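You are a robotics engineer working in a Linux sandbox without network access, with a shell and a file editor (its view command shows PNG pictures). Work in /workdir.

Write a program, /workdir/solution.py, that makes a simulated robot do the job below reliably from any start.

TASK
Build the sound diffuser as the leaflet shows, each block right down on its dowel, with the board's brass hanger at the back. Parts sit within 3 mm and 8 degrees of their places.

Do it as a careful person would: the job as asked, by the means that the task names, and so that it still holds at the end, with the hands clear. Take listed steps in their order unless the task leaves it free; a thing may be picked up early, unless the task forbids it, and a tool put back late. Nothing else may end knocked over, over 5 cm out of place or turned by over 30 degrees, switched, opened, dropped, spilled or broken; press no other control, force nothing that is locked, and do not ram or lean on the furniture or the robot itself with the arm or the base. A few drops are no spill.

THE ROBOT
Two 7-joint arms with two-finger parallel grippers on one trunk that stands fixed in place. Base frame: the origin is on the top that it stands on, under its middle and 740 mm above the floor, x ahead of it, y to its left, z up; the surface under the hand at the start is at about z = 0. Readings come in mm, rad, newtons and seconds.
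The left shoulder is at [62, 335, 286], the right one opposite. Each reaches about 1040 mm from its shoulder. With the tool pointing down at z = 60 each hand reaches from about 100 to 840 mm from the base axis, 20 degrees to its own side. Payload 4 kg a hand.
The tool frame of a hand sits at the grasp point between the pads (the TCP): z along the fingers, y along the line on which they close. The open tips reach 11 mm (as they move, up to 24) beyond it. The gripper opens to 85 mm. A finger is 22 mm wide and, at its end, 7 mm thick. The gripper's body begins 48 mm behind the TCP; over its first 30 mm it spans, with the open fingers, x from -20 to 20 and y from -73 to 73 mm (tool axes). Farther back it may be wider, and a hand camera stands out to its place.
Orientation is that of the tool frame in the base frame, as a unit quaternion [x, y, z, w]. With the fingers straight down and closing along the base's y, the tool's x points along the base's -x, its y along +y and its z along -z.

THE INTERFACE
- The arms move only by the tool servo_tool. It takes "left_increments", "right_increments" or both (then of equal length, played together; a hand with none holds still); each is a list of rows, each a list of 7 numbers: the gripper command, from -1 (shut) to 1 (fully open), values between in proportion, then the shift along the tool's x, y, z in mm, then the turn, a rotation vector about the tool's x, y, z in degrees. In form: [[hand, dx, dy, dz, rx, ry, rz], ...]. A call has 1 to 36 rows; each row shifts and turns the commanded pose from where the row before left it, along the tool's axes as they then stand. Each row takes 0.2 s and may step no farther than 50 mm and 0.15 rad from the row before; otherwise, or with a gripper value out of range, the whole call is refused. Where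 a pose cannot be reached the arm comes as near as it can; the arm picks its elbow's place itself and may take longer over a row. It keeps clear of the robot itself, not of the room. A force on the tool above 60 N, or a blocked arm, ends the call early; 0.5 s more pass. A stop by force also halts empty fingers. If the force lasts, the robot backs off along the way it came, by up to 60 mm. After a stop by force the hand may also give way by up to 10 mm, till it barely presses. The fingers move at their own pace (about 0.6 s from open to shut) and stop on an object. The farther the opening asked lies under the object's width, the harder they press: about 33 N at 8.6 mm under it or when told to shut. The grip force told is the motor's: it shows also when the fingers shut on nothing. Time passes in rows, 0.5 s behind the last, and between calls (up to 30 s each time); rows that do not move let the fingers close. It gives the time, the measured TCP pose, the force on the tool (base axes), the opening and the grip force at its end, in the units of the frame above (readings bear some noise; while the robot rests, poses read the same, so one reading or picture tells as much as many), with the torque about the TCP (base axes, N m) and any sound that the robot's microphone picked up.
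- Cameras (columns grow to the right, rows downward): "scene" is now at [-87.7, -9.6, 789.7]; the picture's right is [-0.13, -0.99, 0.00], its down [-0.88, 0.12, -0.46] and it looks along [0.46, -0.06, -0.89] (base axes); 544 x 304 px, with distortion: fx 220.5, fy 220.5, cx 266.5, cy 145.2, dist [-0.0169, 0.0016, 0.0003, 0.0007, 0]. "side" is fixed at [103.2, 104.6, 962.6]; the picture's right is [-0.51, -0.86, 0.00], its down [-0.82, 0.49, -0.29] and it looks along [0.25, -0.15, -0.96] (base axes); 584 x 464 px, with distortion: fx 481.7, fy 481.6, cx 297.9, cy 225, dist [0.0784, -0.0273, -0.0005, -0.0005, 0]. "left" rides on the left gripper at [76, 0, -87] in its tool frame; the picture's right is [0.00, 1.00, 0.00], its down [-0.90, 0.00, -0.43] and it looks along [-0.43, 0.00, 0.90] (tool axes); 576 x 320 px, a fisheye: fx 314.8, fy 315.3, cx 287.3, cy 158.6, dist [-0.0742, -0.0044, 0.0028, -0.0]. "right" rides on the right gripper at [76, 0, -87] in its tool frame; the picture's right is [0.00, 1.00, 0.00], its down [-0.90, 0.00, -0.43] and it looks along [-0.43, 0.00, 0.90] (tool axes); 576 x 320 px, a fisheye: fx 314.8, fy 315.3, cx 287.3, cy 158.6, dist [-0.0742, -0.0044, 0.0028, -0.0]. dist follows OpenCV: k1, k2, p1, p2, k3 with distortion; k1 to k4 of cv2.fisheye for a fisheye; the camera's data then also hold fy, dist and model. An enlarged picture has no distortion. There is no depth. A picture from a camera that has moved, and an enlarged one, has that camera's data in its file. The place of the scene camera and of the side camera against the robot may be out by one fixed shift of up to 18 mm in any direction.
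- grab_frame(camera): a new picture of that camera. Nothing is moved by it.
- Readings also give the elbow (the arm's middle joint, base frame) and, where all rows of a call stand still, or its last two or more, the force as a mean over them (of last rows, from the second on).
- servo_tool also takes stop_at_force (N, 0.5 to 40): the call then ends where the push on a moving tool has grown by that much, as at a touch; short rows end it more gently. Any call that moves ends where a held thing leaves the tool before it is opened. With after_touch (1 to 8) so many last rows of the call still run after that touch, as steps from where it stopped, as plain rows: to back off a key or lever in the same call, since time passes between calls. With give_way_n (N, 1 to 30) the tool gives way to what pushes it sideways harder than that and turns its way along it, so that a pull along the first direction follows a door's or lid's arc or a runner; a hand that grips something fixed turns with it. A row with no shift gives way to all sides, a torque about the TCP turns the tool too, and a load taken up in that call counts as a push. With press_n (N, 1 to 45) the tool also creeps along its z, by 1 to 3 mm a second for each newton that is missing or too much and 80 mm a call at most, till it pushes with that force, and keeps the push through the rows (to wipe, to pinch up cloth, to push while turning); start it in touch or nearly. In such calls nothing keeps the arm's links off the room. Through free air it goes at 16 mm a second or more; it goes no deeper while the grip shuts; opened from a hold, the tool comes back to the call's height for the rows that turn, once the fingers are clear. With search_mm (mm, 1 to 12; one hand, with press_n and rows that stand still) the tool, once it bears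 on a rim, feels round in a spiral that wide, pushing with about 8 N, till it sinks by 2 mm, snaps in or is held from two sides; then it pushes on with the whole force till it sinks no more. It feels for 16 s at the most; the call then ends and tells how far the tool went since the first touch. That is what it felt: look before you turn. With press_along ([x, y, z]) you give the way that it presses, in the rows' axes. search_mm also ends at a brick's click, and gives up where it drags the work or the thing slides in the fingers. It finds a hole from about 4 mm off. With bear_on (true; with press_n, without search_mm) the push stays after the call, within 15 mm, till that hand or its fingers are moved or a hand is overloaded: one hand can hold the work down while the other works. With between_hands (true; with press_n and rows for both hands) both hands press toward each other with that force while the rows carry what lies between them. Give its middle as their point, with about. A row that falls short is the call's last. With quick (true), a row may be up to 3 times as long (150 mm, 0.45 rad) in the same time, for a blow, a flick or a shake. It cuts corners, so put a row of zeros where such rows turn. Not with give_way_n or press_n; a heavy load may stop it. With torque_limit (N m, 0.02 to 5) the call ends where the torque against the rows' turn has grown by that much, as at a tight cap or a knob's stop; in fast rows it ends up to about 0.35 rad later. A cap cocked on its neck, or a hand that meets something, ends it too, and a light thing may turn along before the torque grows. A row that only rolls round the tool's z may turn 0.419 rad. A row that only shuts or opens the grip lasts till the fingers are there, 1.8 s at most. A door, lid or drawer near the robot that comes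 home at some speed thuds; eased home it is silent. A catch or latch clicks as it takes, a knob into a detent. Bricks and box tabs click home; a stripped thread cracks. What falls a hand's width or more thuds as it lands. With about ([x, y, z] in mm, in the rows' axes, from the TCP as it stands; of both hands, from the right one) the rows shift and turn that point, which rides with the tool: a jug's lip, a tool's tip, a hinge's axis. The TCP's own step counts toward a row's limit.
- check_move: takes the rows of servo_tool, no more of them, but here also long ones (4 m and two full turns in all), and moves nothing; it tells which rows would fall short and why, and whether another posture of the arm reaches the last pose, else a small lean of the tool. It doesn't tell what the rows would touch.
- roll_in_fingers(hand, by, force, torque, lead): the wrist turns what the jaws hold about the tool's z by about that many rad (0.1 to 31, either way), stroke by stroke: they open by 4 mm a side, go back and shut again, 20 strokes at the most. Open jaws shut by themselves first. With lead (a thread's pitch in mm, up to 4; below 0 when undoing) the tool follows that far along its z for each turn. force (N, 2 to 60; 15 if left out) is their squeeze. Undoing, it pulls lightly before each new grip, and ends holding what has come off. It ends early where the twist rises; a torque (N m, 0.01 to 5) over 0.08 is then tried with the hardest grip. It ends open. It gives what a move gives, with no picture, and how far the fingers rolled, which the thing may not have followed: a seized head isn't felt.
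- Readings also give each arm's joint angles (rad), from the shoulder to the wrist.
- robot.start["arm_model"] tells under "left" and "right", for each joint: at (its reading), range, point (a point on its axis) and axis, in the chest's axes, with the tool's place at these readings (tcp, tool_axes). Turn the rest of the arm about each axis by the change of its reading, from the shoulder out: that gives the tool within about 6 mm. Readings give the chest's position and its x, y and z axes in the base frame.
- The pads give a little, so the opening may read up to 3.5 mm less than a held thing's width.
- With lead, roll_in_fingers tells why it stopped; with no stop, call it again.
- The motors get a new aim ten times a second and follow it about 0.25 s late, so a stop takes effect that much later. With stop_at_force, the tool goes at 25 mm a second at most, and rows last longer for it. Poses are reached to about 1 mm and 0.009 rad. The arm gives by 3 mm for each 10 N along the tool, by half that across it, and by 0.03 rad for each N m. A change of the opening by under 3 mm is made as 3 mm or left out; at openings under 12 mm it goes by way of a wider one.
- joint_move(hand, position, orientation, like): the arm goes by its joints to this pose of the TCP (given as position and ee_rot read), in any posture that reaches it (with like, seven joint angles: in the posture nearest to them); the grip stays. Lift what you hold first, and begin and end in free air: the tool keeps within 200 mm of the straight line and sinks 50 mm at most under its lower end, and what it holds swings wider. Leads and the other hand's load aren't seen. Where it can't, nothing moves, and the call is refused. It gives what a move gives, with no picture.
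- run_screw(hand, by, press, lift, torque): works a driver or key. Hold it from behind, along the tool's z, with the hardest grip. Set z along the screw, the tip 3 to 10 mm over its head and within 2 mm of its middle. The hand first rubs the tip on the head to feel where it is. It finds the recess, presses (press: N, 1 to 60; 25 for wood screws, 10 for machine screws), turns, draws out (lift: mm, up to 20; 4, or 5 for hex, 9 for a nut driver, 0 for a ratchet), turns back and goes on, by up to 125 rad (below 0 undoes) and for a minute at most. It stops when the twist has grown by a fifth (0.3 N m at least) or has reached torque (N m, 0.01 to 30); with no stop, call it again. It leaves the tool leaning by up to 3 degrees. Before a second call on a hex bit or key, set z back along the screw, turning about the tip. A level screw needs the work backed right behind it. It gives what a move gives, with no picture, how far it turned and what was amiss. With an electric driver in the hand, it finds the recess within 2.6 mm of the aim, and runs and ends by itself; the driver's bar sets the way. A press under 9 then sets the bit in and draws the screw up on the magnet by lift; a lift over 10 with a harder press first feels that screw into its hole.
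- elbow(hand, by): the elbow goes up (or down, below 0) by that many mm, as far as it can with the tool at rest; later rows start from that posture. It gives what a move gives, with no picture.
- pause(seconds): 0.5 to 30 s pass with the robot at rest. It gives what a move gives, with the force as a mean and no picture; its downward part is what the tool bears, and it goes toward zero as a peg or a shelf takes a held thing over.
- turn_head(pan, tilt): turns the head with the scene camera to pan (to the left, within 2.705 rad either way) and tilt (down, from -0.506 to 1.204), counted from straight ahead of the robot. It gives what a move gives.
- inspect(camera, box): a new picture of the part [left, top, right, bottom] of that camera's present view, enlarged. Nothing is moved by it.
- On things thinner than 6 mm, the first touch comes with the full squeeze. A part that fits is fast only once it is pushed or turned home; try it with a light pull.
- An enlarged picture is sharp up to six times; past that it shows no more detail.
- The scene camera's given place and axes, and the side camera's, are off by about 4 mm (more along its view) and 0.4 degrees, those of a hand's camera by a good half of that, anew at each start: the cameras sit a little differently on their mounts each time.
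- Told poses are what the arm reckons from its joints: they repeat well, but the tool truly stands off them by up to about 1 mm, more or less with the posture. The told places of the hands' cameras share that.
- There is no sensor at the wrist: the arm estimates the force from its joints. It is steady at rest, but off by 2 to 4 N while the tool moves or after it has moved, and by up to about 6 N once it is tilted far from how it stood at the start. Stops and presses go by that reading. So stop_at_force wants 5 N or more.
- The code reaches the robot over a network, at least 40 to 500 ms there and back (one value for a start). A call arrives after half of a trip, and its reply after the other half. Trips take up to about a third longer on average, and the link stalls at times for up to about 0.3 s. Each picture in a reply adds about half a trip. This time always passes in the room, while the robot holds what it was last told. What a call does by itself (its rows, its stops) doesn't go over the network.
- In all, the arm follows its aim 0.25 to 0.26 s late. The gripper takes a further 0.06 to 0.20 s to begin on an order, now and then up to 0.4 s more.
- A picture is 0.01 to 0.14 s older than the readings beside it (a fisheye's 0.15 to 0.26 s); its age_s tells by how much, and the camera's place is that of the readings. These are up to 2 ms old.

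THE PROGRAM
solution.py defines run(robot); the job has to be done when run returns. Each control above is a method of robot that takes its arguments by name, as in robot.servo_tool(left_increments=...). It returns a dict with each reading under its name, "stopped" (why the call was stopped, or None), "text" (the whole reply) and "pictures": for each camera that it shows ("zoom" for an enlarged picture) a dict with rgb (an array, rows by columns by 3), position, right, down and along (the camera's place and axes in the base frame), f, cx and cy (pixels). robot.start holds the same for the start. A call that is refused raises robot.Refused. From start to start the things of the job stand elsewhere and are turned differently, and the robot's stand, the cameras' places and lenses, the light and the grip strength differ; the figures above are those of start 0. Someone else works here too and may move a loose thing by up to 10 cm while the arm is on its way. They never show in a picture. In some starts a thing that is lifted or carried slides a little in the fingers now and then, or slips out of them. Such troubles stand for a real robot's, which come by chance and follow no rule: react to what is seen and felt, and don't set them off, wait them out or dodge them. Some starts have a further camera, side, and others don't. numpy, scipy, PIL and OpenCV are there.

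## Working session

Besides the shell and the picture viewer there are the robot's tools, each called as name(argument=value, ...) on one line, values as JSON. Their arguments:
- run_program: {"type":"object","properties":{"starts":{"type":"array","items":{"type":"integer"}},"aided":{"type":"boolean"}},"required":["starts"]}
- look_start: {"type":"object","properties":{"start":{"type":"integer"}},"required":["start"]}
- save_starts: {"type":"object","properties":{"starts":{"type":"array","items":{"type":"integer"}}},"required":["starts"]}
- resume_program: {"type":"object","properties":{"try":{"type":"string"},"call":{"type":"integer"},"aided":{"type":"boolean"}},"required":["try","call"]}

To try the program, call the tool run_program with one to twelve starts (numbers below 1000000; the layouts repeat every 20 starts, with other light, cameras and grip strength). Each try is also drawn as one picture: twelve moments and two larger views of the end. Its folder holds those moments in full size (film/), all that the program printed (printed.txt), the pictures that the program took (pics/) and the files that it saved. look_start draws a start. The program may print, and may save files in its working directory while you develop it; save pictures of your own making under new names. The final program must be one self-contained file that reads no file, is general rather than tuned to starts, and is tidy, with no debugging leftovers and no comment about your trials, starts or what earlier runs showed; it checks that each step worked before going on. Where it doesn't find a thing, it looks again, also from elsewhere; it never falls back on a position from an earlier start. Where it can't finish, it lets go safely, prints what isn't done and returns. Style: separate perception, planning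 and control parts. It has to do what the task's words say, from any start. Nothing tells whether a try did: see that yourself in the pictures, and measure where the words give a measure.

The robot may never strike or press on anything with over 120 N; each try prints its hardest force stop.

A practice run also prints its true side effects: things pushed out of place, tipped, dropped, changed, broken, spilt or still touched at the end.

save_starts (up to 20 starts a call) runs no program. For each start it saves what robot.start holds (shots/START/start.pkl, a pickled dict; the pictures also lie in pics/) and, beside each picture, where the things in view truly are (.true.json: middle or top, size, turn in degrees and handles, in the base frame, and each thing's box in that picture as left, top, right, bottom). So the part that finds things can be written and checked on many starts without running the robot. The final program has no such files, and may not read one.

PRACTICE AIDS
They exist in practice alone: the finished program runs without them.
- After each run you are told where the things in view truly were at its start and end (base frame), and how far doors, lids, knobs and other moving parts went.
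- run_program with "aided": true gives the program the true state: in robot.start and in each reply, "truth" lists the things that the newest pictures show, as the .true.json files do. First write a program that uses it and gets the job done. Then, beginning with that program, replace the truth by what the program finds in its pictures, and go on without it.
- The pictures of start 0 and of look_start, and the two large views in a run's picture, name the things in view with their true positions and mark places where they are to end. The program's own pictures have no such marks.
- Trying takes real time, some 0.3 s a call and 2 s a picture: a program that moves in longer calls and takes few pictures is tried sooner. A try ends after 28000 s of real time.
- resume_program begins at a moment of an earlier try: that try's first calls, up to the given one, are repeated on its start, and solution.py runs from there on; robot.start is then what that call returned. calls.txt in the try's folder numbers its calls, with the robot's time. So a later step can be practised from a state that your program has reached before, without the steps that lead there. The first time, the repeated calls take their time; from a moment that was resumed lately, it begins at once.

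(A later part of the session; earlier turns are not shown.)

```bash
cd /workdir && cat src/b_perception.py | head -450
```

```text
# ======================================================================================
# Perception
# ======================================================================================

FAR = 1e5


def soft(x):
    return 1 / (1 + np.exp(-np.clip(x, -30, 30)))


def lookup(image, uv, smooth=True):
    uv = np.clip(uv, -1e4, 1e4).astype(np.float32)
    mode = cv2.INTER_LINEAR if smooth else cv2.INTER_NEAREST
    return cv2.remap(image, uv[..., 0], uv[..., 1], mode)


def local_mean(image, weight, reach):
    small = cv2.resize(np.dstack([image * weight, weight]), None, fx=0.125, fy=0.125,
                       interpolation=cv2.INTER_AREA)
    total, share = cv2.split(cv2.GaussianBlur(small, (0, 0), reach / 8))
    return cv2.resize(total / (share + 1e-9), image.shape[::-1])


class View:
    """An enlarged picture with its camera, and the maps that are read from it."""

    def __init__(self, picture, camera, mount_error, robot_boxes):
        self.camera = camera
        self.rgb = picture["rgb"].astype(np.float32)
        self.size = np.array(self.rgb.shape[1::-1])
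        self.f = picture["f"]
        self.centre = np.array([picture["cx"], picture["cy"]]) - 0.5
        axes = np.c_[picture["right"], picture["down"], picture["along"]]
        self.told = make_pose(picture["position"], Rotation.from_matrix(axes).as_matrix())
        self.robot_boxes = robot_boxes
        self._edges = {}
        self._read_colours()
        self.correct(mount_error)

    def correct(self, mount_error):
        self.pose = self.told @ mount_error
        self.eye = self.pose[:3, 3]
        self._patches = {}
        self._robot_depth = np.full(self.rgb.shape[:2], FAR, np.float32)
        self._robot_depth = cv2.erode(self.depth(self.robot_boxes), np.ones((7, 7), np.uint8))

    def _read_colours(self):
        red, green, blue = cv2.split(np.log(cv2.GaussianBlur(self.rgb, (0, 0), 0.9) + 8))
        warm, yellow = red - green, green - blue
        light = green - np.percentile(green, 70)
        teal = soft((0.5 * yellow - warm - 0.13) / 0.03)
        orange = soft((warm - 0.2 * yellow - 0.36) / 0.025)
        black = soft((-0.1 - light - 1.5 * (warm + yellow)) / 0.1) * (1 - teal)
        plain = (1 - teal) * (1 - orange) * (1 - black)
        pale = light + 1.7 * warm - 3.8 * yellow
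        wood = plain * soft((light + 0.55) / 0.05)
        reach = 35 * self.f / self.told[2, 3]
        cream = np.zeros_like(wood)
        for _ in range(3):
            cream = soft((pale - local_mean(pale, wood * (1 - cream), reach) - 0.3) / 0.05)
        self.colour = {"cream": cream * wood, "orange": orange, "teal": teal, "black": black}
        self.brass = soft((yellow - 0.5) / 0.05) * soft((yellow - 1.6 * warm - 0.12) / 0.04)
        self.light = light

    def edges(self, blur):
        """The structure tensor of the colours, measured against the local brightness."""
        if blur not in self._edges:
            level = cv2.GaussianBlur(self.rgb.mean(axis=2), (0, 0), 10)[..., None] + 25
            smooth = cv2.GaussianBlur(self.rgb, (0, 0), blur)
            gx, gy = (cv2.Sobel(smooth, -1, *d) * (blur + 0.5) / (8 * level) for d in ((1, 0), (0, 1)))
            self._edges[blur] = np.dstack([(gx * gx - gy * gy).sum(2), 2 * (gx * gy).sum(2)])
        return self._edges[blur]

    def pixels(self, local):
        return self.centre + self.f * local[..., :2] / np.maximum(local[..., 2:], 1.0)

    def project(self, points):
        return self.pixels(apply(inverse(self.pose), points))

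    def grain(self, point):
        return np.linalg.norm(point - self.eye) / self.f

    def depth(self, boxes):
        """A depth picture of the robot and these boxes."""
        depth = self._robot_depth.copy()
        for box in boxes:
            key = box.pose.tobytes() + box.half.tobytes()
            if key not in self._patches:
                self._patches[key] = self._render(box.moved(inverse(self.pose)))
            window, patch = self._patches[key]
            depth[window] = np.minimum(depth[window], patch)
        return depth

    def _render(self, box):
        points = box.corners()
        if points[:, 2].min() < 5:
            points = box.surface(25)
            points = points[points[:, 2] > 5]
        uv = self.pixels(points) if len(points) else np.full((1, 2), -FAR)
        u0, v0 = np.clip(uv.min(axis=0), 0, self.size).astype(int)
        u1, v1 = np.clip(uv.max(axis=0) + 2, 0, self.size).astype(int)
        u, v = np.meshgrid(np.arange(u0, u1) - self.centre[0], np.arange(v0, v1) - self.centre[1])
        rays = np.stack([u / self.f, v / self.f, np.ones_like(u)], axis=-1) @ box.pose[:3, :3]
        rays[rays == 0] = 1e-9
        middle, spread = -inverse(box.pose)[:3, 3] / rays, box.half / np.abs(rays)
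        near, far = (middle - spread).max(axis=-1), (middle + spread).min(axis=-1)
        return np.s_[v0:v1, u0:u1], np.where((0 < near) & (near < far), near, FAR).astype(np.float32)

    def sees(self, local, depth):
        """Which points, given in the camera's frame, nothing in the depth picture hides."""
        return lookup(depth, self.pixels(local), smooth=False) > np.maximum(local[..., 2] - 5, 1)


class Ground:
    """A grid over the part of the table that the arms reach."""
    STEP = 3.0
    XS, YS = np.arange(-20.0, 600.0, STEP), np.arange(-840.0, 520.0, STEP)
    XY = np.stack(np.meshgrid(XS, YS, indexing="ij"), axis=-1)

    @classmethod
    def warp(cls, view, image, z):
        """The image as it falls on the level z."""
        return lookup(image, view.project(np.dstack([cls.XY, np.full(cls.XY.shape[:2], z)])))


@dataclass
class Outline:
    """Points on a thing's edges, with their direction and the two faces that meet there."""
    point: np.ndarray
    tangent: np.ndarray
    face_a: np.ndarray
    face_b: np.ndarray

    @staticmethod
    def of_box(box, spacing=7.0):
        rows = []
        for k, (i, j) in enumerate(((1, 2), (2, 0), (0, 1))):
            axis, reach = np.eye(3), box.half[k] - 4
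            for a, b in itertools.product((-1, 1), repeat=2):
                for t in np.linspace(-reach, reach, int(np.sqrt(60 * reach) / spacing) + 1):
                    point = (a * axis[i] + b * axis[j]) * (box.half - 0.25) + t * axis[k]
                    rows.append([point, axis[k], a * axis[i], b * axis[j]])
        parts = np.array(rows).transpose(1, 0, 2) @ box.pose[:3, :3].T
        return Outline(parts[0] + box.pose[:3, 3], *parts[1:])

    @staticmethod
    def of_dowel(xy):
        angles = np.arange(12) * np.pi / 6
        out = np.c_[np.cos(angles), np.sin(angles), np.zeros(12)]
        up = np.tile([0.0, 0.0, 1.0], (12, 1))
        rim = np.r_[xy, DOWEL_TOP - 0.7] + (DOWEL_RADIUS - 0.2) * out
        return Outline(rim, np.cross(up, out), up, out)

    @staticmethod
    def join(outlines):
        return Outline(*(np.vstack(parts) for parts in zip(*(vars(o).values() for o in outlines))))

    def only(self, keep):
        return Outline(*(part[keep] for part in vars(self).values()))

    def trace(self, view, poses, depth, blur):
        """For each pose and point: edge strength, faces toward the camera, and whether in sight."""
        local = (inverse(view.pose) @ poses).astype(np.float32)
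        point, tangent, face_a, face_b = (part.astype(np.float32) @ local[:, :3, :3].transpose(0, 2, 1)
                                          for part in vars(self).values())
        point += local[:, None, :3, 3]
        facing = ((face_a * point).sum(-1) < 0).astype(int) + ((face_b * point).sum(-1) < 0)
        uv = view.pixels(point)
        run = unit(view.pixels(point + tangent) - uv)
        tensor = lookup(view.edges(blur), uv)
        across = (tensor[..., 0] * (run[..., 1] ** 2 - run[..., 0] ** 2)
                  - 2 * tensor[..., 1] * run[..., 0] * run[..., 1])
        contrast = np.sqrt(np.maximum(across, 0))
        in_sight = view.sees(point, depth)
        outside = view.pixels(point + 2.5 * (face_a + face_b))
        return contrast / (contrast + 0.06), facing, in_sight, outside


class BlockModel:
    """Tells how well a block of one kind, at given poses, explains a picture."""

    def __init__(self, kind):
        self.kind = kind
        box = Block(kind, np.eye(4)).box
        self.outline = Outline.of_box(box)
        spots = list(itertools.product((-0.7, 0.0, 0.7), repeat=2))
        faces = list(itertools.product(range(3), (-1.0, 1.0)))
        self.spots = np.array([np.roll([s, *spot], k) for k, s in faces for spot in spots]) * box.half
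        self.normals = np.array([s * np.eye(3)[k] for k, s in faces for _ in spots])

    def rate(self, view, poses, depth, blur=1.0):
        """The match, the share of its faces that has its colour, and the share in sight."""
        if len(poses) > 2000:
            return np.hstack([self.rate(view, part, depth, blur) for part in np.array_split(poses, 2)])
        colour = view.colour[self.kind]
        strength, facing, in_sight, outside = self.outline.trace(view, poses, depth, blur)
        edge = weighted_mean(strength, (facing > 0) & in_sight)
        unexplained = lookup(depth, outside, smooth=False) >= FAR
        spill = weighted_mean(lookup(colour, outside) * unexplained, (facing == 1) & in_sight)

        local = inverse(view.pose) @ poses
        to_camera = local[:, :3, :3].transpose(0, 2, 1)
        spots = self.spots @ to_camera + local[:, None, :3, 3]
        area = np.maximum(-(self.normals @ to_camera * unit(spots)).sum(-1), 0)
        if self.kind == "cream":      # its shaded sides have the colour of the table
            area = area * (poses[:, 2, :3] @ self.normals.T > 0.55)
        uv = view.pixels(spots)
        open_to_view = view.sees(spots, depth)
        fill = weighted_mean(lookup(colour, uv), area * open_to_view)
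        seen = np.minimum(weighted_mean(open_to_view, area), weighted_mean(in_sight, facing > 0))
        return np.array([edge + 0.5 * (fill - 1) - 0.25 * spill, fill, seen])

    def score(self, view, poses, depth, blur):
        match, _, seen = self.rate(view, poses, depth, blur)
        return (match - 0.2) * np.sqrt(seen)


MODELS = {kind: BlockModel(kind) for kind in KINDS}


def weighted_mean(values, weights):
    return (values * weights).sum(axis=-1) / np.maximum(weights.sum(axis=-1), 1e-6)


def blur_for(step, grain):
    return 1.0 if step < 1.6 * grain else 2.0 if step < 4 * grain else 4.0


# Which of x, y, z and the turns about them a fit may change.
ON_TABLE = (0, 1, 5)
LEVEL = (0, 1, 2, 5)
SLIDING = (0, 1, 2)
SWINGING = (0, 1, 2, 4)
ANYHOW = (0, 1, 2, 3, 4, 5)


def climb(score, pose, free, step, grain, lever=25.0, axes=np.eye(3), finest=0.12):
    """Improves a pose by ever smaller shifts and turns along `axes`; a turn's step is step / lever."""
    levels = (-2, -1, 0, 1, 2) if len(free) <= 3 else (-1, 0, 1)
    pattern = np.zeros((len(levels) ** len(free), 6))
    pattern[:, free] = list(itertools.product(levels, repeat=len(free)))
    pattern = pattern[np.argsort(np.abs(pattern).sum(axis=1), kind="stable")]
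    if free == ANYHOW:
        pattern = pattern[np.abs(pattern).sum(axis=1) <= 2]
    for _ in range(6 * len(free)):
        frame = make_pose(pose[:3, 3], axes)
        poses = frame @ nudges(pattern * np.repeat([step, step / lever], 3)) @ inverse(frame) @ pose
        best = np.argmax(score(poses, blur_for(step, grain)))
        pose = poses[best]
        if np.abs(pattern[best]).max() < levels[-1]:
            step /= 2.2
        if step < finest:
            break
    return pose


def refit_block(view, block, depth, step=1.5):
    """The block fitted anew from where it is thought to be, its fill and its share in sight."""
    model, grain = MODELS[block.kind], view.grain(block.pose[:3, 3])
    pose = climb(lambda poses, blur: model.score(view, poses, depth, blur),
                 block.pose, ON_TABLE, step, grain)
    match, fill, seen = model.rate(view, pose[None], depth)[:, 0]
    return Block(block.kind, pose, match, grain / max(seen, 0.01) ** 2), fill, seen


def overlap(box, others):
    """How deep a box reaches into any of the others."""
    points = np.vstack([box.surface(12), box.pose[:3, 3]])
    return max((-other.distance(points).min() for other in others), default=-FAR)


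def standing_poses(view, kind, depth, solids, area):
    """Poses on the table at which the block's upper face would fall on its colour."""
    top = HEIGHT[kind]
    fill = cv2.blur(Ground.warp(view, view.colour[kind], top), (9, 9))
    fresh = view.colour[kind] * (depth >= FAR)
    news = sum(cv2.blur(Ground.warp(view, fresh, z), (9, 9)) for z in (top, top / 2, 0))
    xy = Ground.XY[(fill > 0.6) & (news > 0.6)]
    middles = np.c_[xy, np.full(len(xy), 10.0)]
    keep = area.distance(middles) < 0
    for solid in solids:
        keep &= solid.distance(middles) > 15
    rests = [planar(0, 0, yaw, top / 2) for yaw in np.arange(8) * QUARTER / 8]
    poses = np.tile(rests, (keep.sum(), 1, 1))
    poses[:, :2, 3] = np.repeat(xy[keep], len(rests), axis=0)
    return poses


def find_blocks(view, kind, most, solids, area):
    """Up to `most` blocks of a kind standing on the table, besides the solids that are known."""
    model, found = MODELS[kind], []
    depth = view.depth(solids)
    poses = standing_poses(view, kind, depth, solids, area)
    if not len(poses):
        return found
    scores = model.score(view, poses, depth, blur_for(Ground.STEP, view.grain(poses[0, :3, 3])))
    fits = []
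    while len(fits) < 2 * most + 3 and scores.max() > 0.05:
        start = poses[np.argmax(scores)]
        scores[(np.linalg.norm(poses[:, :2, 3] - start[:2, 3], axis=1) < 22)
               & (np.abs(poses[:, 2, 2] - start[2, 2]) < 0.5)] = -1
        fits.append(refit_block(view, Block(kind, start), depth))
    for block, fill, seen in sorted(fits, key=lambda fit: -fit[0].match):
        known = solids + [other.box for other in found]
        if len(found) == most or block.match < 0.47 or fill < 0.65 or seen < 0.6:
            continue
        covered = lookup(view.depth(known), view.project(block.box.surface(10))[None], False) < FAR
        if overlap(block.box, known) < 4 and covered.mean() < 0.7:
            found.append(block)
    return found


def held_pose(view, block, tool):
    """Fits a block that is held, and so can only have slid or swung between the pads."""
    outline, depth = MODELS[block.kind].outline, view.depth([])
    grain = view.grain(block.pose[:3, 3])

    def match(poses, blur):
        strength, facing, in_sight, _ = outline.trace(view, poses, depth, blur)
        return weighted_mean(np.sqrt(strength), (facing > 0) & in_sight)

    def score(poses, blur):
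        moved = np.linalg.norm(poses[:, :3, 3] - block.pose[:3, 3], axis=1)
        swung = np.linalg.norm(poses[:, :3, 2] - block.pose[:3, 2], axis=1) > 1e-3
        return match(poses, blur) - 0.015 * np.log1p(moved) - 0.05 * swung

    fits = [climb(score, block.pose, SLIDING, 0.4, grain, axes=tool[:3, :3])]
    for free, swings in ((SLIDING, [0]), (SWINGING, np.radians(np.arange(-28.5, 30, 3)))):
        slides = [(x, 0, z, 0, swing, 0) for x in np.arange(-18, 19, 1.5)
                  for z in np.arange(-6, 17, 1.5) for swing in swings]
        poses = tool @ nudges(slides) @ inverse(tool) @ block.pose
        fits += [climb(score, pose, free, 0.8, grain, 40.0, tool[:3, :3])
                 for pose in poses[np.argsort(-score(poses, 2.0))[:3]]]
    fits = np.array(fits)
    pose = fits[np.argmax(score(fits, 1.0) + score(fits, 2.0))]
    return Block(block.kind, pose, match(pose[None], 1.0)[0], grain)


class Scrutiny:
    """Fits a block of one kind, however it lies, to several pictures at once."""

    GOOD = 0.45

    def __init__(self, views, kind, solids):
        self.kind, self.solids = kind, solids
        self.pictures = [(view, view.depth(solids)) for view in views]

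    def rate(self, poses, blur=1.0):
        """The match, and in how many pictures' worth it is seen."""
        rates = np.array([MODELS[self.kind].rate(view, poses, depth, blur) for view, depth in self.pictures])
        return weighted_mean(rates[:, 0].T, rates[:, 2].T), rates[:, 2].sum(axis=0)

    def score(self, poses, blur):
        match, seen = self.rate(poses, blur)
        lowest = poses[:, 2, 3] - np.abs(poses[:, 2, :3]) @ Block(self.kind, np.eye(4)).box.half
        return (match + 0.5) * seen / (seen + 0.15) + 0.02 * np.minimum(lowest + 1, 0)

    def fit(self, pose, free, step):
        """The best block near a pose, and in how many pictures' worth it is seen."""
        grain = min(view.grain(pose[:3, 3]) for view, _ in self.pictures)
        pose = climb(self.score, pose, free, step, grain, finest=0.2)
        match, seen = self.rate(pose[None])
        return Block(self.kind, pose, match[0], grain), seen[0]

    def seeds(self, xy, explained, area):
        """Points near xy that have the kind's colour from all sides, other than by known blocks."""
        across, up = np.arange(-168.0, 169.0, 7.0), np.arange(10.0, 165.0, 7.0)
        grid = np.stack(np.meshgrid(xy[0] + across, xy[1] + across, up), axis=-1)
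        points = grid.reshape(len(across), -1, 3)
        seen, coloured, fresh = np.zeros((3,) + points.shape[:2])
        for view, depth in self.pictures:
            local = apply(inverse(view.pose), points)
            in_sight, uv = view.sees(local, depth), view.pixels(local)
            colour = in_sight * lookup(view.colour[self.kind], uv)
            seen += in_sight
            coloured += colour
            fresh += colour * (lookup(view.depth(explained), uv, smooth=False) >= FAR)
        solid = (coloured > np.maximum(0.72 * seen, 1.4)) * np.minimum(fresh, 1) * np.minimum(coloured / 3, 1)
        solid *= area.distance(points) < 0
        solid[solid > 0] *= np.min([box.distance(points[solid > 0]) for box in self.solids + [TABLE]], axis=0) < 50
        bulk, seeds = ndimage.uniform_filter(solid.reshape(grid.shape[:3]), 5), []
        bulk -= ndimage.minimum_filter(bulk, (1, 21, 1))        # long streaks are no blocks
        bulk -= ndimage.minimum_filter(bulk, (21, 1, 1))
        while len(seeds) < 6 and bulk.max() > 0.04:
            seeds.append(grid.reshape(-1, 3)[bulk.argmax()])
            bulk[np.linalg.norm(grid - seeds[-1], axis=-1) < 45] = 0
        return seeds

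    def find(self, xy, explained, area):
        """The block that best accounts for unexplained colour near xy; or None."""
        random, count, best, best_score = np.random.default_rng(0), 4500, None, 0.0
        for seed in self.seeds(xy, explained, area):
            angles = random.uniform(0, np.pi, (count, 3)) * [2, 0.5, 0.5]
            angles[::4, 1:], angles[1::4, 1:] = (0, 0), (QUARTER, 0)
            poses = nudges(np.c_[seed + random.normal(0, 7, (count, 3)),
                                 Rotation.from_euler("ZYZ", angles).as_rotvec()])
            poses[:, :3, 3] += poses[:, :3, 2] * random.normal(0, HEIGHT[self.kind] / 6, (count, 1))
            for pose in poses[np.argsort(-self.score(poses, 4.0))[:8]]:
                block, seen = self.fit(pose, ANYHOW, 4.0)
                rests = -16 < overlap(block.box, self.solids + [TABLE]) < 5
                score = self.score(block.pose[None], 1.0)[0]
                if rests and seen > 0.9 and block.match > self.GOOD and score > best_score:
                    best, best_score = block, score
            if best_score > 1.1:
                break
        return best and self.settle(best)

    def settle(self, block):
        """Squares a block that rests flat on the table."""
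        up = np.argmax(np.abs(block.pose[2, :3]))
        axis = block.pose[:3, up] * np.sign(block.pose[2, up])
        if axis[2] > 0.99 and abs(block.pose[2, 3] - block.box.half[up]) < 4:
            square = Rotation.from_rotvec(np.cross(axis, [0, 0, 1])).as_matrix() @ block.pose[:3, :3]
            block, _ = self.fit(make_pose(np.r_[block.xy, block.box.half[up]], square), ON_TABLE, 1.0)
        return block


def hole_vote(view, block, solids):
    """Up to 1 where a hole shows in the block's upper end, down to -1 where that end is plain."""
    across = np.arange(-14, 14.1, 0.5)
    x, y = np.meshgrid(across, across)
    radius = np.hypot(x, y)
    to_camera = inverse(view.pose) @ block.pose
    local = apply(to_camera, np.dstack([x, y, np.full_like(x, HEIGHT[block.kind] / 2)]))
    facing = -to_camera[:3, 2] @ unit(local.mean(axis=(0, 1)))
    if facing < 0.3 or not view.sees(local, view.depth(solids))[radius < 12].all():
        return 0.0
    light = cv2.GaussianBlur(np.log(lookup(view.rgb, view.pixels(local)).mean(axis=2) + 8), (0, 0), 1.5)
    around = (8.5 < radius) & (radius < 12)
    blemish = np.abs(light - np.median(light[around]))
    contrast = np.percentile(blemish[radius < 6], 92) - np.percentile(blemish[around], 75)
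    return min(facing / 0.3 - 1, 1) * np.clip(contrast / 0.13 - 1, -1, 1)


def ends_vote(views, block, solids):
    """Above zero where the block's frame points away from the hole, as it should."""
    turned = Block(block.kind, block.pose @ END_OVER_END)
    return sum(hole_vote(view, turned, solids) - hole_vote(view, block, solids) for view in views)


def dowel_map(view):
    """Small bright spots on the level of the dowels' tops."""
    size = DOWEL_RADIUS / view.grain(np.r_[view.eye[:2] + view.pose[:2, 2] * view.eye[2], 0])
    spots = cv2.morphologyEx(cv2.GaussianBlur(view.light, (0, 0), 0.4 * size), cv2.MORPH_TOPHAT,
                             np.ones((2 * int(1.8 * size) + 1,) * 2, np.uint8))
    spots = cv2.GaussianBlur(Ground.warp(view, spots, DOWEL_TOP), (0, 0), 0.6)
    ring = cv2.circle(np.zeros((9, 9), np.uint8), (4, 4), 4, 1)
    return np.tanh(np.maximum(spots - cv2.dilate(spots, ring), 0) / 0.2)
```

```bash
cd /workdir && cat src/b_perception.py | tail -n +451
```

```text
def search_board(view, seated):
    """The board's rough pose from its grid of dowels and seated blocks."""
    maps = {kind: cv2.blur(Ground.warp(view, view.colour[kind], BOARD_TOP + HEIGHT[kind]), (11, 11))
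            for kind in set(seated.values())}
    maps[None] = dowel_map(view)
    margin, (nx, ny) = 40, maps[None].shape
    maps = {kind: np.pad(image, margin) for kind, image in maps.items()}
    best, best_total = None, -FAR
    for yaw in np.radians(np.arange(0, 360 if seated else 180, 1.5)):
        total = np.zeros((nx, ny), np.float32)
        for cell in CELLS:
            i, j = margin + np.round(turn("z", yaw)[:2, :2] @ cell_xy(cell) / Ground.STEP).astype(int)
            total += maps[seated.get(cell)][i:i + nx, j:j + ny]
        if total.max() > best_total:
            best, best_total = planar(*Ground.XY.reshape(-1, 2)[total.argmax()], yaw), total.max()
    return best


def fit_board(view, pose, seated, solids, free=ON_TABLE):
    """Fits the board by its rim, its bare dowels and its blocks; gives the pose and the match."""
    parts = [Block(kind, seat(cell, kind)).box for cell, kind in seated.items()]
    rim = Outline.of_box(board_box(np.eye(4)), spacing=3.5)
    outline = Outline.join([rim.only(rim.point[:, 2] > BOARD_TOP - 1)]
                           + [Outline.of_box(part) for part in parts]
                           + [Outline.of_dowel(cell_xy(cell)) for cell in CELLS if cell not in seated])
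    whole = view.depth(solids + [part.moved(pose) for part in parts])
    _, facing, in_sight, _ = outline.trace(view, pose[None], whole, 1.0)
    outline = outline.only((facing[0] > 0) & in_sight[0])
    if len(outline.point) < 60:
        return pose, 0.0

    def score(poses, blur):
        return outline.trace(view, poses, whole, blur)[0].mean(axis=1)

    grain = view.grain(pose[:3, 3])
    fits = np.array([climb(score, pose, free, step, grain, 90.0, finest=0.06) for step in (0.6, 3.0)])
    scores = score(fits, 1.0)
    return fits[scores.argmax()], scores.max()


def locate_board(view, seated, solids, free=ON_TABLE):
    """Finds the board anywhere in the picture; gives the pose and the match."""
    rough = search_board(view, seated)
    slips = [shift(DOWEL_PITCH * i, DOWEL_PITCH * j) for i, j in ((0, 0), (1, 0), (-1, 0), (0, 1), (0, -1))]
    fits = [fit_board(view, rough @ slip, seated, solids, free) for slip in slips]
    return max(fits, key=lambda fit: fit[1])


def hanger_vote(view, board):
    """Above zero where the brass shows at the board's +x end, below zero at the other."""
    spots = np.array([(HANGER_X + x, y, 3.0) for x in (-5, 0, 5, 9) for y in (-10, -6, 6, 10)])
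    ends = [lookup(view.brass, view.project(apply(board @ turn("z", a), spots))[None]).mean()
            for a in (0, np.pi)]
    return ends[0] - ends[1]


def sight_dowels(view, board):
    """The dowels' tops in the board's frame, and the slopes of the rays on which they are seen."""
    depth, ring = view.depth([]), Outline.of_dowel((0, 0))
    middle, sightings = ring.point.mean(axis=0), []

    def score(poses, blur):
        strength, _, in_sight, _ = ring.trace(view, poses, depth, blur)
        return strength.mean(axis=1) * in_sight.all(axis=1)

    for cell in CELLS:
        start = board @ shift(*cell_xy(cell))
        pose = climb(score, start, (0, 1), 0.5, view.grain(start[:3, 3]), finest=0.04)
        if score(pose[None], 1.0)[0] > 0.5 and gap(start, pose)[0] < 3:
            slope = (view.project(apply(pose, middle)) - view.centre) / view.f
            sightings.append(np.r_[middle + np.r_[cell_xy(cell), 0], slope])
    return np.reshape(sightings, (-1, 5))


class Calibration:
    """How the cameras truly sit on their mounts, worked out from pictures of the bare board."""

    SPREAD = {"scene": [12.0] * 3 + [0.007] * 3,
              "left": [2.5, 2.5, 4.0] + [0.004] * 3, "right": [2.5, 2.5, 4.0] + [0.004] * 3}
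    POSTURE_SPREAD = [0.35] * 3 + [0.0008] * 3

    def __init__(self):
        self.mounts = {camera: np.eye(4) for camera in self.SPREAD}
        self.pictures = []

    def add(self, view, rough):
        """Takes in a picture with the board's pose as it appears there; gives the true pose."""
        board = rough
        for _ in range(2):
            picture = (view.camera, view.told, view.f, sight_dowels(view, board))
            board = self._solve(self.pictures + [picture], planar(*rough[:2, 3], yaw_of(rough)))
            view.correct(self.mounts[view.camera])
        self.pictures.append(picture)
        return board

    def _solve(self, pictures, guess):
        def unpack(x):
            parts = x[3:].reshape(-1, 6)
            mounts = dict(zip(self.SPREAD, nudges(parts[:3] * list(self.SPREAD.values()))))
            return guess @ planar(x[0], x[1], x[2] / 100), mounts, nudges(parts[3:] * self.POSTURE_SPREAD)

        def misfit(x):
            board, mounts, errors = unpack(x)
            rows = [x[3:], x[:3] / 100]
            for (camera, told, f, seen), error in zip(pictures, errors):
                local = apply(inverse(told @ mounts[camera] @ error) @ board, seen[:, :3])
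                off = (local[:, :2] / local[:, 2:] - seen[:, 3:]).ravel() * f / 0.5
                rows.append(off / (1 + off ** 2 / 4) ** 0.25)
            return np.concatenate(rows)

        board, self.mounts, _ = unpack(least_squares(misfit, np.zeros(3 + 6 * (3 + len(pictures)))).x)
        return board


def find_table_end(view, beyond):
    """The y of the dark joint between the table and the wall, to the right of `beyond`; or None."""
    light = Ground.warp(view, view.light, 0)
    clear = Ground.warp(view, (view.depth([]) >= FAR).astype(np.float32), 0)
    clear = cv2.erode(clear, np.ones((3, 11), np.uint8)) > 0.99
    dip = np.minimum(cv2.morphologyEx(light, cv2.MORPH_BLACKHAT, np.ones((1, 9), np.uint8)), 0.4)
    length = ndimage.maximum_filter1d(dip * clear, 3, axis=1).sum(axis=0) * Ground.STEP / 0.4
    length[Ground.YS > beyond] = 0
    return Ground.YS[length.argmax()] + Ground.STEP if length.max() > 110 else None


def read_plan(view):
    """The kind of block for each cell, from the leaflet's picture from above; or None."""
    shade = cv2.dilate(cv2.medianBlur(view.light, 5), np.ones((41, 41), np.uint8)) - view.light
    readings = Counter()
    for contrast in np.arange(0.4, 1.2, 0.1):
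        for contour in outlines_of(shade > contrast):
            patch = cv2.drawContours(np.zeros(shade.shape, np.uint8), [contour], 0, 1, cv2.FILLED)
            for core in outlines_of(cv2.morphologyEx(patch, cv2.MORPH_OPEN, np.ones((25, 25), np.uint8))):
                corners = corners_of(core)
                kinds = corners is not None and read_grid(view, corners)
                if kinds:
                    readings[kinds] += 1
    agreed = [kinds for kinds, count in readings.items() if count > max(1, 0.7 * sum(readings.values()))]
    return dict(zip(CELLS, agreed[0])) if agreed else None


def outlines_of(mask):
    contours, _ = cv2.findContours(mask.astype(np.uint8), cv2.RETR_LIST, cv2.CHAIN_APPROX_NONE)
    return [contour for contour in contours if cv2.contourArea(contour) > 1500]


def corners_of(contour):
    """Where the four sides of an outline meet; None if it has another shape."""
    hull = cv2.convexHull(contour)
    rough = cv2.approxPolyDP(hull, 0.04 * cv2.arcLength(hull, True), True)[:, 0]
    points, sides = contour[:, 0].astype(np.float32), []
    for a, b in zip(rough, np.roll(rough, 1, axis=0)):
        middle = points[np.linalg.norm(points - (a + b) / 2, axis=1) < 0.35 * np.linalg.norm(a - b)]
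        if len(rough) != 4 or len(middle) < 5:
            return None
        du, dv, u, v = cv2.fitLine(middle, cv2.DIST_L1, 0, 0.01, 0.01).ravel()
        sides.append(np.cross([u, v, 1.0], [u + du, v + dv, 1.0]))
    meets = np.cross(sides, np.roll(sides, 1, axis=0))
    return meets[:, :2] / meets[:, 2:] if np.abs(meets[:, 2]).min() > 0.5 else None


def read_grid(view, corners):
    """Reads a drawn board from its four corners; None unless every cell is of one plain colour."""
    around = corners - corners.mean(axis=0)
    corners = corners[np.argsort(np.arctan2(around[:, 1], around[:, 0]))]
    outline = np.array([[1, 1], [1, -1], [-1, -1], [-1, 1]]) * BOARD_SIZE[:2] / 2
    drawing = cv2.getPerspectiveTransform(outline.astype(np.float32), corners.astype(np.float32))
    spots = np.array(list(itertools.product((-7.0, 0.0, 7.0), repeat=2)))
    uv = cv2.perspectiveTransform(np.array([cell_xy(cell) + spots for cell in CELLS]), drawing)
    logs = np.log(lookup(cv2.GaussianBlur(view.rgb, (0, 0), 1), uv) + 8)
    if logs.std(axis=1).max() > 0.13:
        return None
    red, green, _ = logs.mean(axis=1).T
    warm = red - green - np.median(red - green)
    grey = np.abs(warm) < 0.2
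    if grey.sum() < 2 or np.ptp(green[grey]) < 0.5:
        return None
    bright = green > (green[grey].min() + green[grey].max()) / 2
    kinds = np.where(grey, np.where(bright, "cream", "black"), np.where(warm > 0, "orange", "teal"))
    return tuple(kinds.tolist()) if len(set(kinds)) == len(KINDS) else None


class Site:
    """What is known of the board, the blocks and the room around them."""

    def __init__(self):
        self.board = None
        self.plan = {}                  # cell -> kind
        self.seated = {}                # cell -> kind
        self.loose = []
        self.wall = None                # the y at which the table ends on the right
        self.low, self.high = np.full(2, FAR), np.full(2, -FAR)     # the patch that the parts cover
        self.unseen = np.ones(Ground.XY.shape[:2])
        self.doubts = []                # places that want a close look
        self.tumbled = False            # whether a block may have fallen over

    def open_cells(self, kind):
        return [cell for cell in CELLS if self.plan.get(cell) == kind and cell not in self.seated]

    def next_kind(self):
        return next((kind for kind in KINDS if self.open_cells(kind)), None)

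    def blocks(self, kind):
        return [block for block in self.loose if block.kind == kind]

    def lacking(self, kind):
        return max(len(self.open_cells(kind)) - len(self.blocks(kind)), 0)

    def seated_block(self, cell):
        return Block(self.plan[cell], self.board @ seat(cell, self.plan[cell]), cell=cell)

    def frame_of(self, cell):
        return self.board if cell else np.eye(4)

    def all_blocks(self, but=None):
        seated = [self.seated_block(cell) for cell in self.seated if not but or cell != but.cell]
        return seated + [block for block in self.loose if block is not but]

    def loose_solids(self, but=None):
        return [block.box for block in self.loose if block is not but]

    def solids(self, but=None):
        return [board_box(self.board)] + [block.box for block in self.all_blocks(but)]

    def dowels(self, near=None):
        """The bare dowels; all of them, or those within a hand's reach of a place."""
        half = np.array([DOWEL_RADIUS, DOWEL_RADIUS, DOWEL_TOP / 2])
        poses = [self.board @ shift(*cell_xy(cell), half[2]) for cell in CELLS if cell not in self.seated]
        return [Box(pose, half) for pose in poses if near is None or np.hypot(*pose[:2, 3] - near) < 120]

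    @property
    def mapped(self):
        return self.low[0] < self.high[0]

    def right_end(self):
        return self.low[1] - 25 if self.wall is None else self.wall

    def area(self):
        """Where blocks are looked for."""
        y = self.board[1, 3]
        return Box.between([20, y - 480 if self.wall is None else self.wall, -10], [560, y + 420, 200])

    def note_seated(self, cell):
        kind = self.seated[cell] = self.plan[cell]
        if not self.open_cells(kind):
            self.loose = [block for block in self.loose if block.kind != kind]

    def admit(self, block):
        """Adds a block that was seen, if one is missed or the sight leaves no doubt."""
        admitted = self.lacking(block.kind) or block.match > 0.62
        if admitted:
            self.loose.append(block)
        return admitted

    def forget(self, block):
        if block.cell:
            del self.seated[block.cell]
        else:
            self.loose.remove(block)

    def note_taken(self, block):
        """A block has been lifted; what leant on it may have settled."""
        self.forget(block)
        for other in self.loose:
            other.sure &= other.flat or overlap(other.box, [block.box]) < -8

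    def note_fall(self, xy):
        self.tumbled = True
        self.doubts.insert(0, xy)

    def check_seat(self, views, cell):
        """Tells whether the pictures agree that a block is seated; if not, it no longer counts as such."""
        block = self.seated_block(cell)
        scrutiny = Scrutiny(views, block.kind, self.solids(but=block))
        (match,), (seen,) = scrutiny.rate(block.pose[None], blur=2.0)
        if seen < 0.5 + 0.15 * len(views):
            return True
        fit, _ = scrutiny.fit(block.pose, LEVEL, 1.5)
        off = inverse(block.pose) @ fit.pose
        amiss = np.hypot(*off[:2, 3]) > 5 or off[2, 3] > 7 or abs(wrap(yaw_of(off), QUARTER)) > np.radians(6)
        if fit.match > 0.3 and not (amiss and fit.match > match + 0.1):
            return True
        self.forget(block)
        return False

    def refit_board(self, view, held=()):
        """Measures the board anew, wherever it is in the picture; tells whether it was found."""
        solids = self.loose_solids() + list(held)
        board, match = fit_board(view, self.board, self.seated, solids)
        if match < 0.62:
            board, match = max((board, match), locate_board(view, self.seated, solids), key=lambda fit: fit[1])
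        if match > 0.55:
            if abs(wrap(yaw_of(board) - yaw_of(self.board))) > QUARTER and not self.seated:
                board = board @ turn("z", np.pi)
            self.board = board
        return match > 0.55

    def take_in(self, view):
        """Refits the blocks in sight, forgets those that are gone and adds new ones that stand."""
        for block in [block for block in self.loose if block.flat]:
            self.refit(view, block)
        for kind in reversed(KINDS):
            if self.open_cells(kind) or not self.plan:
                for block in find_blocks(view, kind, self.lacking(kind) + 3, self.solids(), self.area()):
                    block.sure = not self.tumbled
                    self.admit(block)
        if not self.tumbled:
            corners = np.vstack([board_box(self.board).corners()]
                                + [block.box.corners() for block in self.loose if block.match > 0.5])
            self.low = np.minimum(self.low, corners[:, :2].min(axis=0))
            self.high = np.maximum(self.high, corners[:, :2].max(axis=0))
        clear = Ground.warp(view, (view.depth(self.loose_solids()) >= FAR).astype(np.float32), 30)
        close = (np.linalg.norm(Ground.XY - view.eye[:2], axis=-1) < 220) & (view.camera != "scene")
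        self.unseen *= 1 - cv2.erode(clear, np.ones((15, 15), np.uint8)) * np.where(close, 0.95, 0.5)

    def refit(self, view, block, anew=False):
        """Updates or forgets a loose block; tells whether it is where it was, or None if it is hidden."""
        depth = view.depth(self.solids(but=block))
        if MODELS[block.kind].rate(view, block.pose[None], depth)[2, 0] < 0.5:
            return None
        fit, fill, seen = refit_block(view, block, depth)
        outline_match = fit.match + 0.5 * (1 - fill)
        if outline_match > 0.45 and fill > (0.2 if block.kind == "cream" else 0.7):
            moved = gap(fit.pose, block.pose)[0] > 4 and fit.match > 0.6 and seen > 0.8
            if anew or moved or fit.grain < 1.2 * block.grain:
                block.pose, block.match, block.grain = fit.pose, fit.match, fit.grain
            return True
        if seen > 0.75 and fit.match < 0.3 and outline_match < 0.5:
            self.forget(block)
            if self.tumbled:
                self.doubts.append(block.xy)
        return False

    def scrutinise(self, views, xy):
        """Works out from several pictures how the blocks near xy lie; gives those that are new."""
        for block in [block for block in self.loose if np.linalg.norm(block.xy - xy) < 130]:
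            fit, seen = Scrutiny(views, block.kind, self.solids(but=block)).fit(block.pose, ON_TABLE, 1.0)
            if not block.sure or (seen > 0.7 and fit.match < Scrutiny.GOOD):
                self.forget(block)
            elif seen > 0.7:
                block.pose, block.match, block.grain = fit.pose, fit.match, fit.grain
        strays = self.find_strays(views, xy)
        if not all([self.check_seat(views, cell) for cell in list(self.seated)]):
            strays += self.find_strays(views, xy)
        self.doubts = [place for place in self.doubts if np.linalg.norm(place - xy) > 70]
        self.unseen[np.linalg.norm(Ground.XY - xy, axis=-1) < 120] *= 0.1
        return strays

    def find_strays(self, views, xy):
        strays = []
        for kind in reversed(KINDS):
            while sum(block.sure for block in self.blocks(kind)) < len(self.open_cells(kind)):
                known = [block.box for block in self.all_blocks() if block.kind == kind]
                block = Scrutiny(views, kind, self.solids()).find(xy, known, self.area())
                if block is None or not self.admit(block):
                    break
                strays.append(block)
        return strays
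```

```bash
cd /workdir && head -330 src/c_planning.py
```

```text
# ======================================================================================
# Planning
# ======================================================================================

GRIP_DEPTH = 19.5           # how far the tips reach down a block: they clear one that is a size shorter
PAD_MIDDLE = 8.0            # from the tip to the middle of the part of the pad that holds
HOVER = 165.0               # a height of the TCP at which the empty hand clears every block
CARRY_GAP = 16.0            # between a load and the tallest thing that it may pass over
WIDE, NARROW = 18, 9        # by how much the fingers open wider than a block
BOARD_OPENING = 60.0
BOARD_GRIP_Z = 40.5
BOARD_OUTLINE = np.vstack([board_box(np.eye(4)).surface(12), [HANGER_X + 14, 0, 2]])
TRUNK = Box.between([-110, -40, 0], [45, 40, 330])
MAST = Box.between([-140, -50, 330], [-30, 50, 850])

# Costs, on a scale on which an easy transfer has about 1.
EXTRA_TRANSFER = 7.0
UNSEATING = 16.0
AWKWARD = 12.0


@functools.lru_cache(maxsize=None)
def hand_points(opening):
    return np.vstack([box.surface(6 if box.pose[2, 3] > -20 else 14) for box in hand_boxes(opening)])


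def link_points(links):
    """The arm as a string of balls."""
    ends = np.array([[[*start, radius], [*end, radius]] for start, end, radius in links])
    share = np.linspace(0, 1, 8)[:, None]
    balls = (ends[:, :1] * (1 - share) + ends[:, 1:] * share).reshape(-1, 4)
    return balls[:, :3], balls[:, 3]


def distances(points, boxes, radius=0.0, within=30.0):
    """How far points or balls are from each box, up to `within`."""
    found = np.full(len(boxes), within)
    if boxes:
        poses, half = np.array([box.pose for box in boxes]), np.array([box.half for box in boxes])[..., None]
        axes, middles, points = poses[:, :3, :3].transpose(0, 2, 1), poses[:, :3, 3:], points.T.copy()
        low, high = points.min(axis=1, keepdims=True), points.max(axis=1, keepdims=True)
        apart = np.abs(axes @ ((low + high) / 2 - middles)) - np.abs(axes) @ (high - low) / 2 - half
        near = apart.max(axis=(1, 2)) < within + np.max(radius)
        beyond = np.abs(axes[near] @ (points - middles[near])) - half[near]
        signed = np.sqrt((np.maximum(beyond, 0) ** 2).sum(axis=1)) + np.minimum(beyond.max(axis=1), 0)
        found[near] = (signed - radius).min(axis=1, initial=within)
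    return found


def nearest(points, boxes, radius=0.0, within=30.0):
    return distances(points, boxes, radius, within).min(initial=within)


def tightness(room, ample):
    """The cost of having so little room, where `ample` is as good as more."""
    return 2 * max(ample / room - 1, 0) if room > ample / 4 else np.inf


def shortest_path(lengths, toll):
    """The nodes from the first to the second, or None; toll(i, j) adds to a step and is asked sparingly."""
    asked = set()
    while True:
        totals, before = dijkstra(lengths, indices=0, return_predecessors=True)
        if totals[1] == np.inf:
            return None
        path = [1]
        while path[0]:
            path.insert(0, before[path[0]])
        steps = set(zip(path, path[1:])) - asked
        if not steps:
            return path
        asked |= steps
        for step in steps:
            lengths[step] += toll(*step)


def grasp_pose(kind, lean, least_depth=7.0):
    """The tool in a block's frame, holding its upper end and leaning about the line of closing."""
    sunk = max(GRIP_DEPTH - PAD_MIDDLE * np.cos(lean) - 11 * abs(np.sin(lean)), least_depth)
    return (tool_down(0, 0, HEIGHT[kind] / 2 - sunk, 0) @ turn("y", lean)
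            @ shift(z=PAD_MIDDLE - fingertip(WIDTH)))


def span(kind, grasp):
    """A block's size between the pads."""
    return round(Block(kind, inverse(grasp)).extent[1])


def all_round_grasps(kind):
    """Grasps at either end, in the middle and from end to end, for a block that may lie anyhow."""
    grasps = []
    for lean in np.radians(np.arange(-90, 91, 15)):
        grasp = shift(-9 * np.sin(lean)) @ grasp_pose(kind, lean, least_depth=10.0)
        grasps.append(grasp)
        if HEIGHT[kind] > 2 * WIDTH and abs(lean) > 1.0:
            grasps.append(raised(grasp, 15 - HEIGHT[kind] / 2))
        if HEIGHT[kind] + WIDE < 85 and abs(lean) < 0.6:
            endwise = raised(grasp_pose(kind, lean, least_depth=10.0), (WIDTH - HEIGHT[kind]) / 2)
            grasps.append(turn("x", QUARTER) @ endwise)
    return grasps + [END_OVER_END @ grasp for grasp in grasps]


def righting_grasps(kind):
    """Grasps that fit a block both as it lies and as it stands."""
    return [grasp for grasp in all_round_grasps(kind) if 0.5 < tilt(grasp) < 1.1]


def backed_off(tool):
    """Where the fingers are just clear of what they grasp: as straight above as the pads allow."""
    closing = tool[:3, 1]
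    return shift(*35 * unit(np.array([0, 0, 1]) - closing[2] * closing)) @ tool


def tilt(tool):
    return np.arccos(np.clip(-tool[2, 2], -1, 1))


@dataclass
class Transfer:
    """One arm takes a block and sets it down."""
    cost: float
    side: str
    block: Block
    grasp: np.ndarray           # the tool in the block's frame
    opening: float
    obstacles: list             # blocks that have to go before the hand fits there
    cell: tuple = None          # None for a place on the table
    goal: np.ndarray = None     # the block at the end; in the board's frame if it goes to a cell
    serves: "Transfer" = None   # the transfer that this one makes room for

    def likeness(self, other):
        same_block = np.abs(self.block.xy - other.block.xy).max() < 12
        same_cell = self.cell is not None and self.cell == other.cell
        same_way = self.side == other.side and gap(*(t.block.pose @ t.grasp for t in (self, other)))[1] < 0.3
        return (1 + same_way) * (same_block + 0.5 * same_cell)


def cheapest(transfers):
    return min(transfers, key=lambda transfer: transfer.cost, default=None)


def first_easy(transfers):
    """The first transfer that is not awkward, else the least awkward one; None stands for no way."""
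    awkward = []
    for transfer in filter(None, transfers):
        if transfer.cost < AWKWARD:
            return transfer
        awkward.append(transfer)
    return cheapest(awkward)


class Reach:
    """Where the arms can go, and how much room they have there."""

    def __init__(self, site, arms):
        self.site, self.arms = site, arms
        self.kinematics = {side: arm.kinematics for side, arm in arms.items()}
        self._parked = {}

    def polar(self, side, radius, azimuth, z, roll):
        """The tool pointing down, placed as seen from the arm's shoulder."""
        x, y = self.kinematics[side].shoulder[:2] + radius * np.array([np.cos(azimuth), np.sin(azimuth)])
        return tool_down(x, y, z, azimuth + roll)

    def bearing(self, side, xy):
        x, y = xy - self.kinematics[side].shoulder[:2]
        return np.hypot(x, y), np.arctan2(y, x)

    def roll(self, side, tool):
        return np.clip(wrap(yaw_of(tool) - self.bearing(side, tool[:2, 3])[1]), -2.9, 2.9)

    def parking(self, side, roll=0.0):
        """High up and as far out to the arm's own side as the wall allows."""
        radius, outward = 320.0, 0.25 if side == "left" else 0.1
        if side == "right" and self.site.mapped:
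            room = self.site.right_end() + 150 - self.kinematics[side].shoulder[1]
            outward = np.arcsin(np.clip(room / radius, -0.85, 0.1))
        return self.polar(side, radius, outward, 420.0, roll)

    def parked_links(self, side):
        key, kinematics = (side, self.site.right_end()), self.kinematics[side]
        if key not in self._parked:
            self._parked[key] = link_points(kinematics.links(kinematics.posture(self.parking(side))))
        return self._parked[key]

    def fixed_solids(self):
        walls = [] if self.site.wall is None else [self.beyond(self.site.wall)]
        return [TABLE, TRUNK, MAST] + walls

    @staticmethod
    def beyond(y):
        return Box.between([-500, y - 500, -100], [1500, y, 1500])

    def surroundings(self):
        """The space round the parts' patch, which other things and the leaning leaflet may fill."""
        if not self.site.mapped:
            return []
        back, left = self.site.high + 15
        return [Box.between([back, -1500, 0], [1500, 1500, 80]),
                Box.between([0, -1500, 0], [500, 1500, 700]).moved(shift(back, 0, 80) @ turn("y", 0.5)),
                Box.between([back - 300, left, 0], [1500, 1500, 125]), self.beyond(self.site.right_end())]

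    def clearances(self, side, joints, points, solids):
        """The room that an arm has from known things, and from those that may be there."""
        kinematics = self.kinematics[side]
        links = kinematics.links(joints)
        hand = apply(kinematics.forward(joints)[2], points)
        (arm, radii), (foot, foot_radii) = link_points(links[2:]), link_points(links[:2])
        other, other_radii = self.parked_links(OTHER[side])
        from_other = min((cdist(arm, other) - radii[:, None] - other_radii).min(),
                         (cdist(hand[::5], other) - other_radii).min())
        from_foot = (cdist(hand[::5], foot) - foot_radii).min()
        solids, surroundings = solids + self.fixed_solids(), self.surroundings()
        return (min(nearest(hand, solids), nearest(arm, solids, radii) - 5, from_other - 45, from_foot - 10),
                min(nearest(hand, surroundings), nearest(arm[8:], surroundings, radii[8:]), from_other - 65))

    def pose_cost(self, side, tool, opening, solids, ample):
        """How awkward it is to come down to a pose, where `ample` room is as good as more."""
        points = hand_points(opening)
        if tilt(tool) > 1.1 or (points @ tool[2, :3]).min() + tool[2, 3] < ample / 4:
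            return np.inf
        postures = []
        for stage in (tool, backed_off(tool), raised(tool, self.carry_height())):
            postures.append(self.kinematics[side].posture(stage, margin=0.08))
            if postures[-1] is None:
                return np.inf
        known, doubtful = self.clearances(side, postures[0], points, solids)
        if known < ample / 4 or doubtful < -40:
            return np.inf
        overhead = self.clearances(side, postures[2], points[::3], [])[0]
        straight_wrist = any(abs(posture[5]) < 0.2 for posture in postures)
        return (tightness(known, ample) + tightness(overhead, ample) + 0.1 * max(25 - overhead, 0)
                + 0.1 * max(12 - doubtful, 0) + (min(doubtful, 0) / 10) ** 2 + 3 * tilt(tool) + 10 * straight_wrist)

    def taken_up(self, side, tool, opening):
        """The hand at a pose and on its last stretch there, with the forearm, as balls."""
        kinematics, points = self.kinematics[side], hand_points(opening)
        arm, radii = link_points(kinematics.links(kinematics.posture(tool))[3:])
        hand = np.vstack([apply(tool, points), apply(backed_off(tool), points[points[:, 2] > -35][::2])])
        return np.vstack([hand, arm]), np.r_[np.zeros(len(hand)), radii + 5]

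    def carry_height(self):
        """How high the underside of a load travels."""
        tops = ([BOARD_TOP + HEIGHT[kind] for kind in self.site.seated.values()]
                + [block.top for block in self.site.loose if block.pose[2, 3] > 54])
        return max(tops + list(HEIGHT.values())) + CARRY_GAP

    def hover_height(self):
        """A height of the TCP at which the empty hand clears every block."""
        return max(HOVER, self.carry_height() + 26)

    def aloft(self, tool, load=None):
        """The tool's pose, raised till the hand and its load clear every block."""
        if load is None:
            tool = above(tool, self.hover_height())
        points = np.vstack([hand_points(WIDTH)] + ([load.box.corners()] if load else []))
        return raised(tool, max(self.carry_height() - apply(tool, points)[:, 2].min(), 0))

    def byways(self, side, start, goal):
        """Poses by way of which an arm might go from one posture to another."""
        kinematics = self.kinematics[side]
        ends = [kinematics.forward(joints)[2] for joints in (start, goal)]
        (r0, a0), (r1, a1) = (self.bearing(side, pose[:2, 3]) for pose in ends)
        r0, r1 = np.clip([r0, r1], 290, 660)
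        rolls = [self.roll(side, pose) for pose in ends]
        inward, poses = -0.4 if side == "left" else 0.5, []
        for rise in (20, 70, 150):
            z = max(pose[2, 3] for pose in ends) + rise
            poses += [raised(pose, rise) for pose in ends]
            poses += [self.polar(side, (r0 + r1) / 2, (a0 + a1) / 2, z, np.mean(rolls)),
                      self.polar(side, r1, a1, z, rolls[0]), self.polar(side, r0, a0, z, rolls[1])]
            poses += [self.polar(side, 380, inward, max(z, 300), roll) for roll in rolls]
        for joints, azimuth, z in itertools.product((start, goal), (a0, a1, inward), (300, 420)):
            high = kinematics.posture(self.polar(side, 320, np.clip(azimuth, -2, 2), z, 0))
            poses.append(kinematics.forward(np.r_[high[:4], joints[4:]])[2])
        return poses

    def route(self, side, goal):
        """Poses to swing through on the way to the goal, which is the last of them; or None."""
        arm, kinematics = self.arms[side], self.kinematics[side]
        poses, postures = [None, goal], [arm.joints, kinematics.posture(goal)]
        if postures[1] is None:
            return None
        points = np.vstack([hand_points(round(arm.opening))[::2]] + ([arm.load.box.surface(15)] if arm.load else []))
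        solids = self.site.solids() if self.site.board is not None else []
        needed = np.min([(12, 12)] + [self.clearances(side, end, points, solids) for end in postures], axis=0) - 3

        def squeeze(a, b):
            way = np.linspace(a, b, 3 + int(np.abs(a - b) @ [14, 14, 8, 10, 6, 8, 3]))[1:-1]
            room = np.min([self.clearances(side, joints, points, solids) for joints in way], axis=0)
            lack = np.maximum(needed - room, 0) @ [1, 0.2]
            return 3 * max(lack - 1, 0) if lack < 7 else np.inf

        if squeeze(*postures) == 0:
            return [goal]
        for pose in self.byways(side, *postures):
            posture = kinematics.posture(pose)
            if posture is not None and squeeze(posture, posture) < np.inf:
                poses.append(pose)
                postures.append(posture)
        lengths = cdist(postures, postures, w=[1, 1, 1, 1, 0.5, 0.5, 0.2]) + 0.3
        path = shortest_path(lengths, lambda i, j: squeeze(postures[i], postures[j]))
        return path and [poses[i] for i in path[1:]]

    def is_free(self, side, tool):
        posture = self.kinematics[side].posture(tool, margin=0.08)
        return (posture is not None and abs(posture[0]) < 1.7
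                and min(self.clearances(side, posture, hand_points(85), self.site.solids())) > 12)

    def viewpoint(self, side, xy, z, roll):
        """A pose as near to above xy as the arm gets with room to spare; or None."""
        radius, azimuth = self.bearing(side, xy)
        tool = self.polar(side, np.clip(radius, 300, 660), azimuth, z, roll)
        return tool if self.is_free(side, tool) else None

    def aimed_at(self, side, point, azimuth, elevation):
        """A pose from which a hand's camera sees a point from that direction; or None."""
        toward = (turn("z", azimuth) @ turn("y", -elevation))[:3, 0]
        tool = tool_down(0, 0, 0, azimuth) @ turn("y", elevation - QUARTER + CAMERA_SLANT)
        tool[:3, 3] = point - tool[:3, :3] @ CAMERA_PLACE
        distance = (self.hover_height() + 15 - tool[2, 3]) / toward[2]
        tool = shift(*distance * toward) @ tool
        return tool if self.is_free(side, tool) else None

    def viewpoints_of_ends(self, block):
        """For each end of a block that a hand's camera can get a good look at, the arm and its pose."""
        solids = self.site.solids(but=block)
        sides = sorted(self.arms, key=lambda side: self.arms[side].parked)
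        for normal in (block.pose[:3, 2], -block.pose[:3, 2]):
            end = block.pose[:3, 3] + normal * HEIGHT[block.kind] / 2
```

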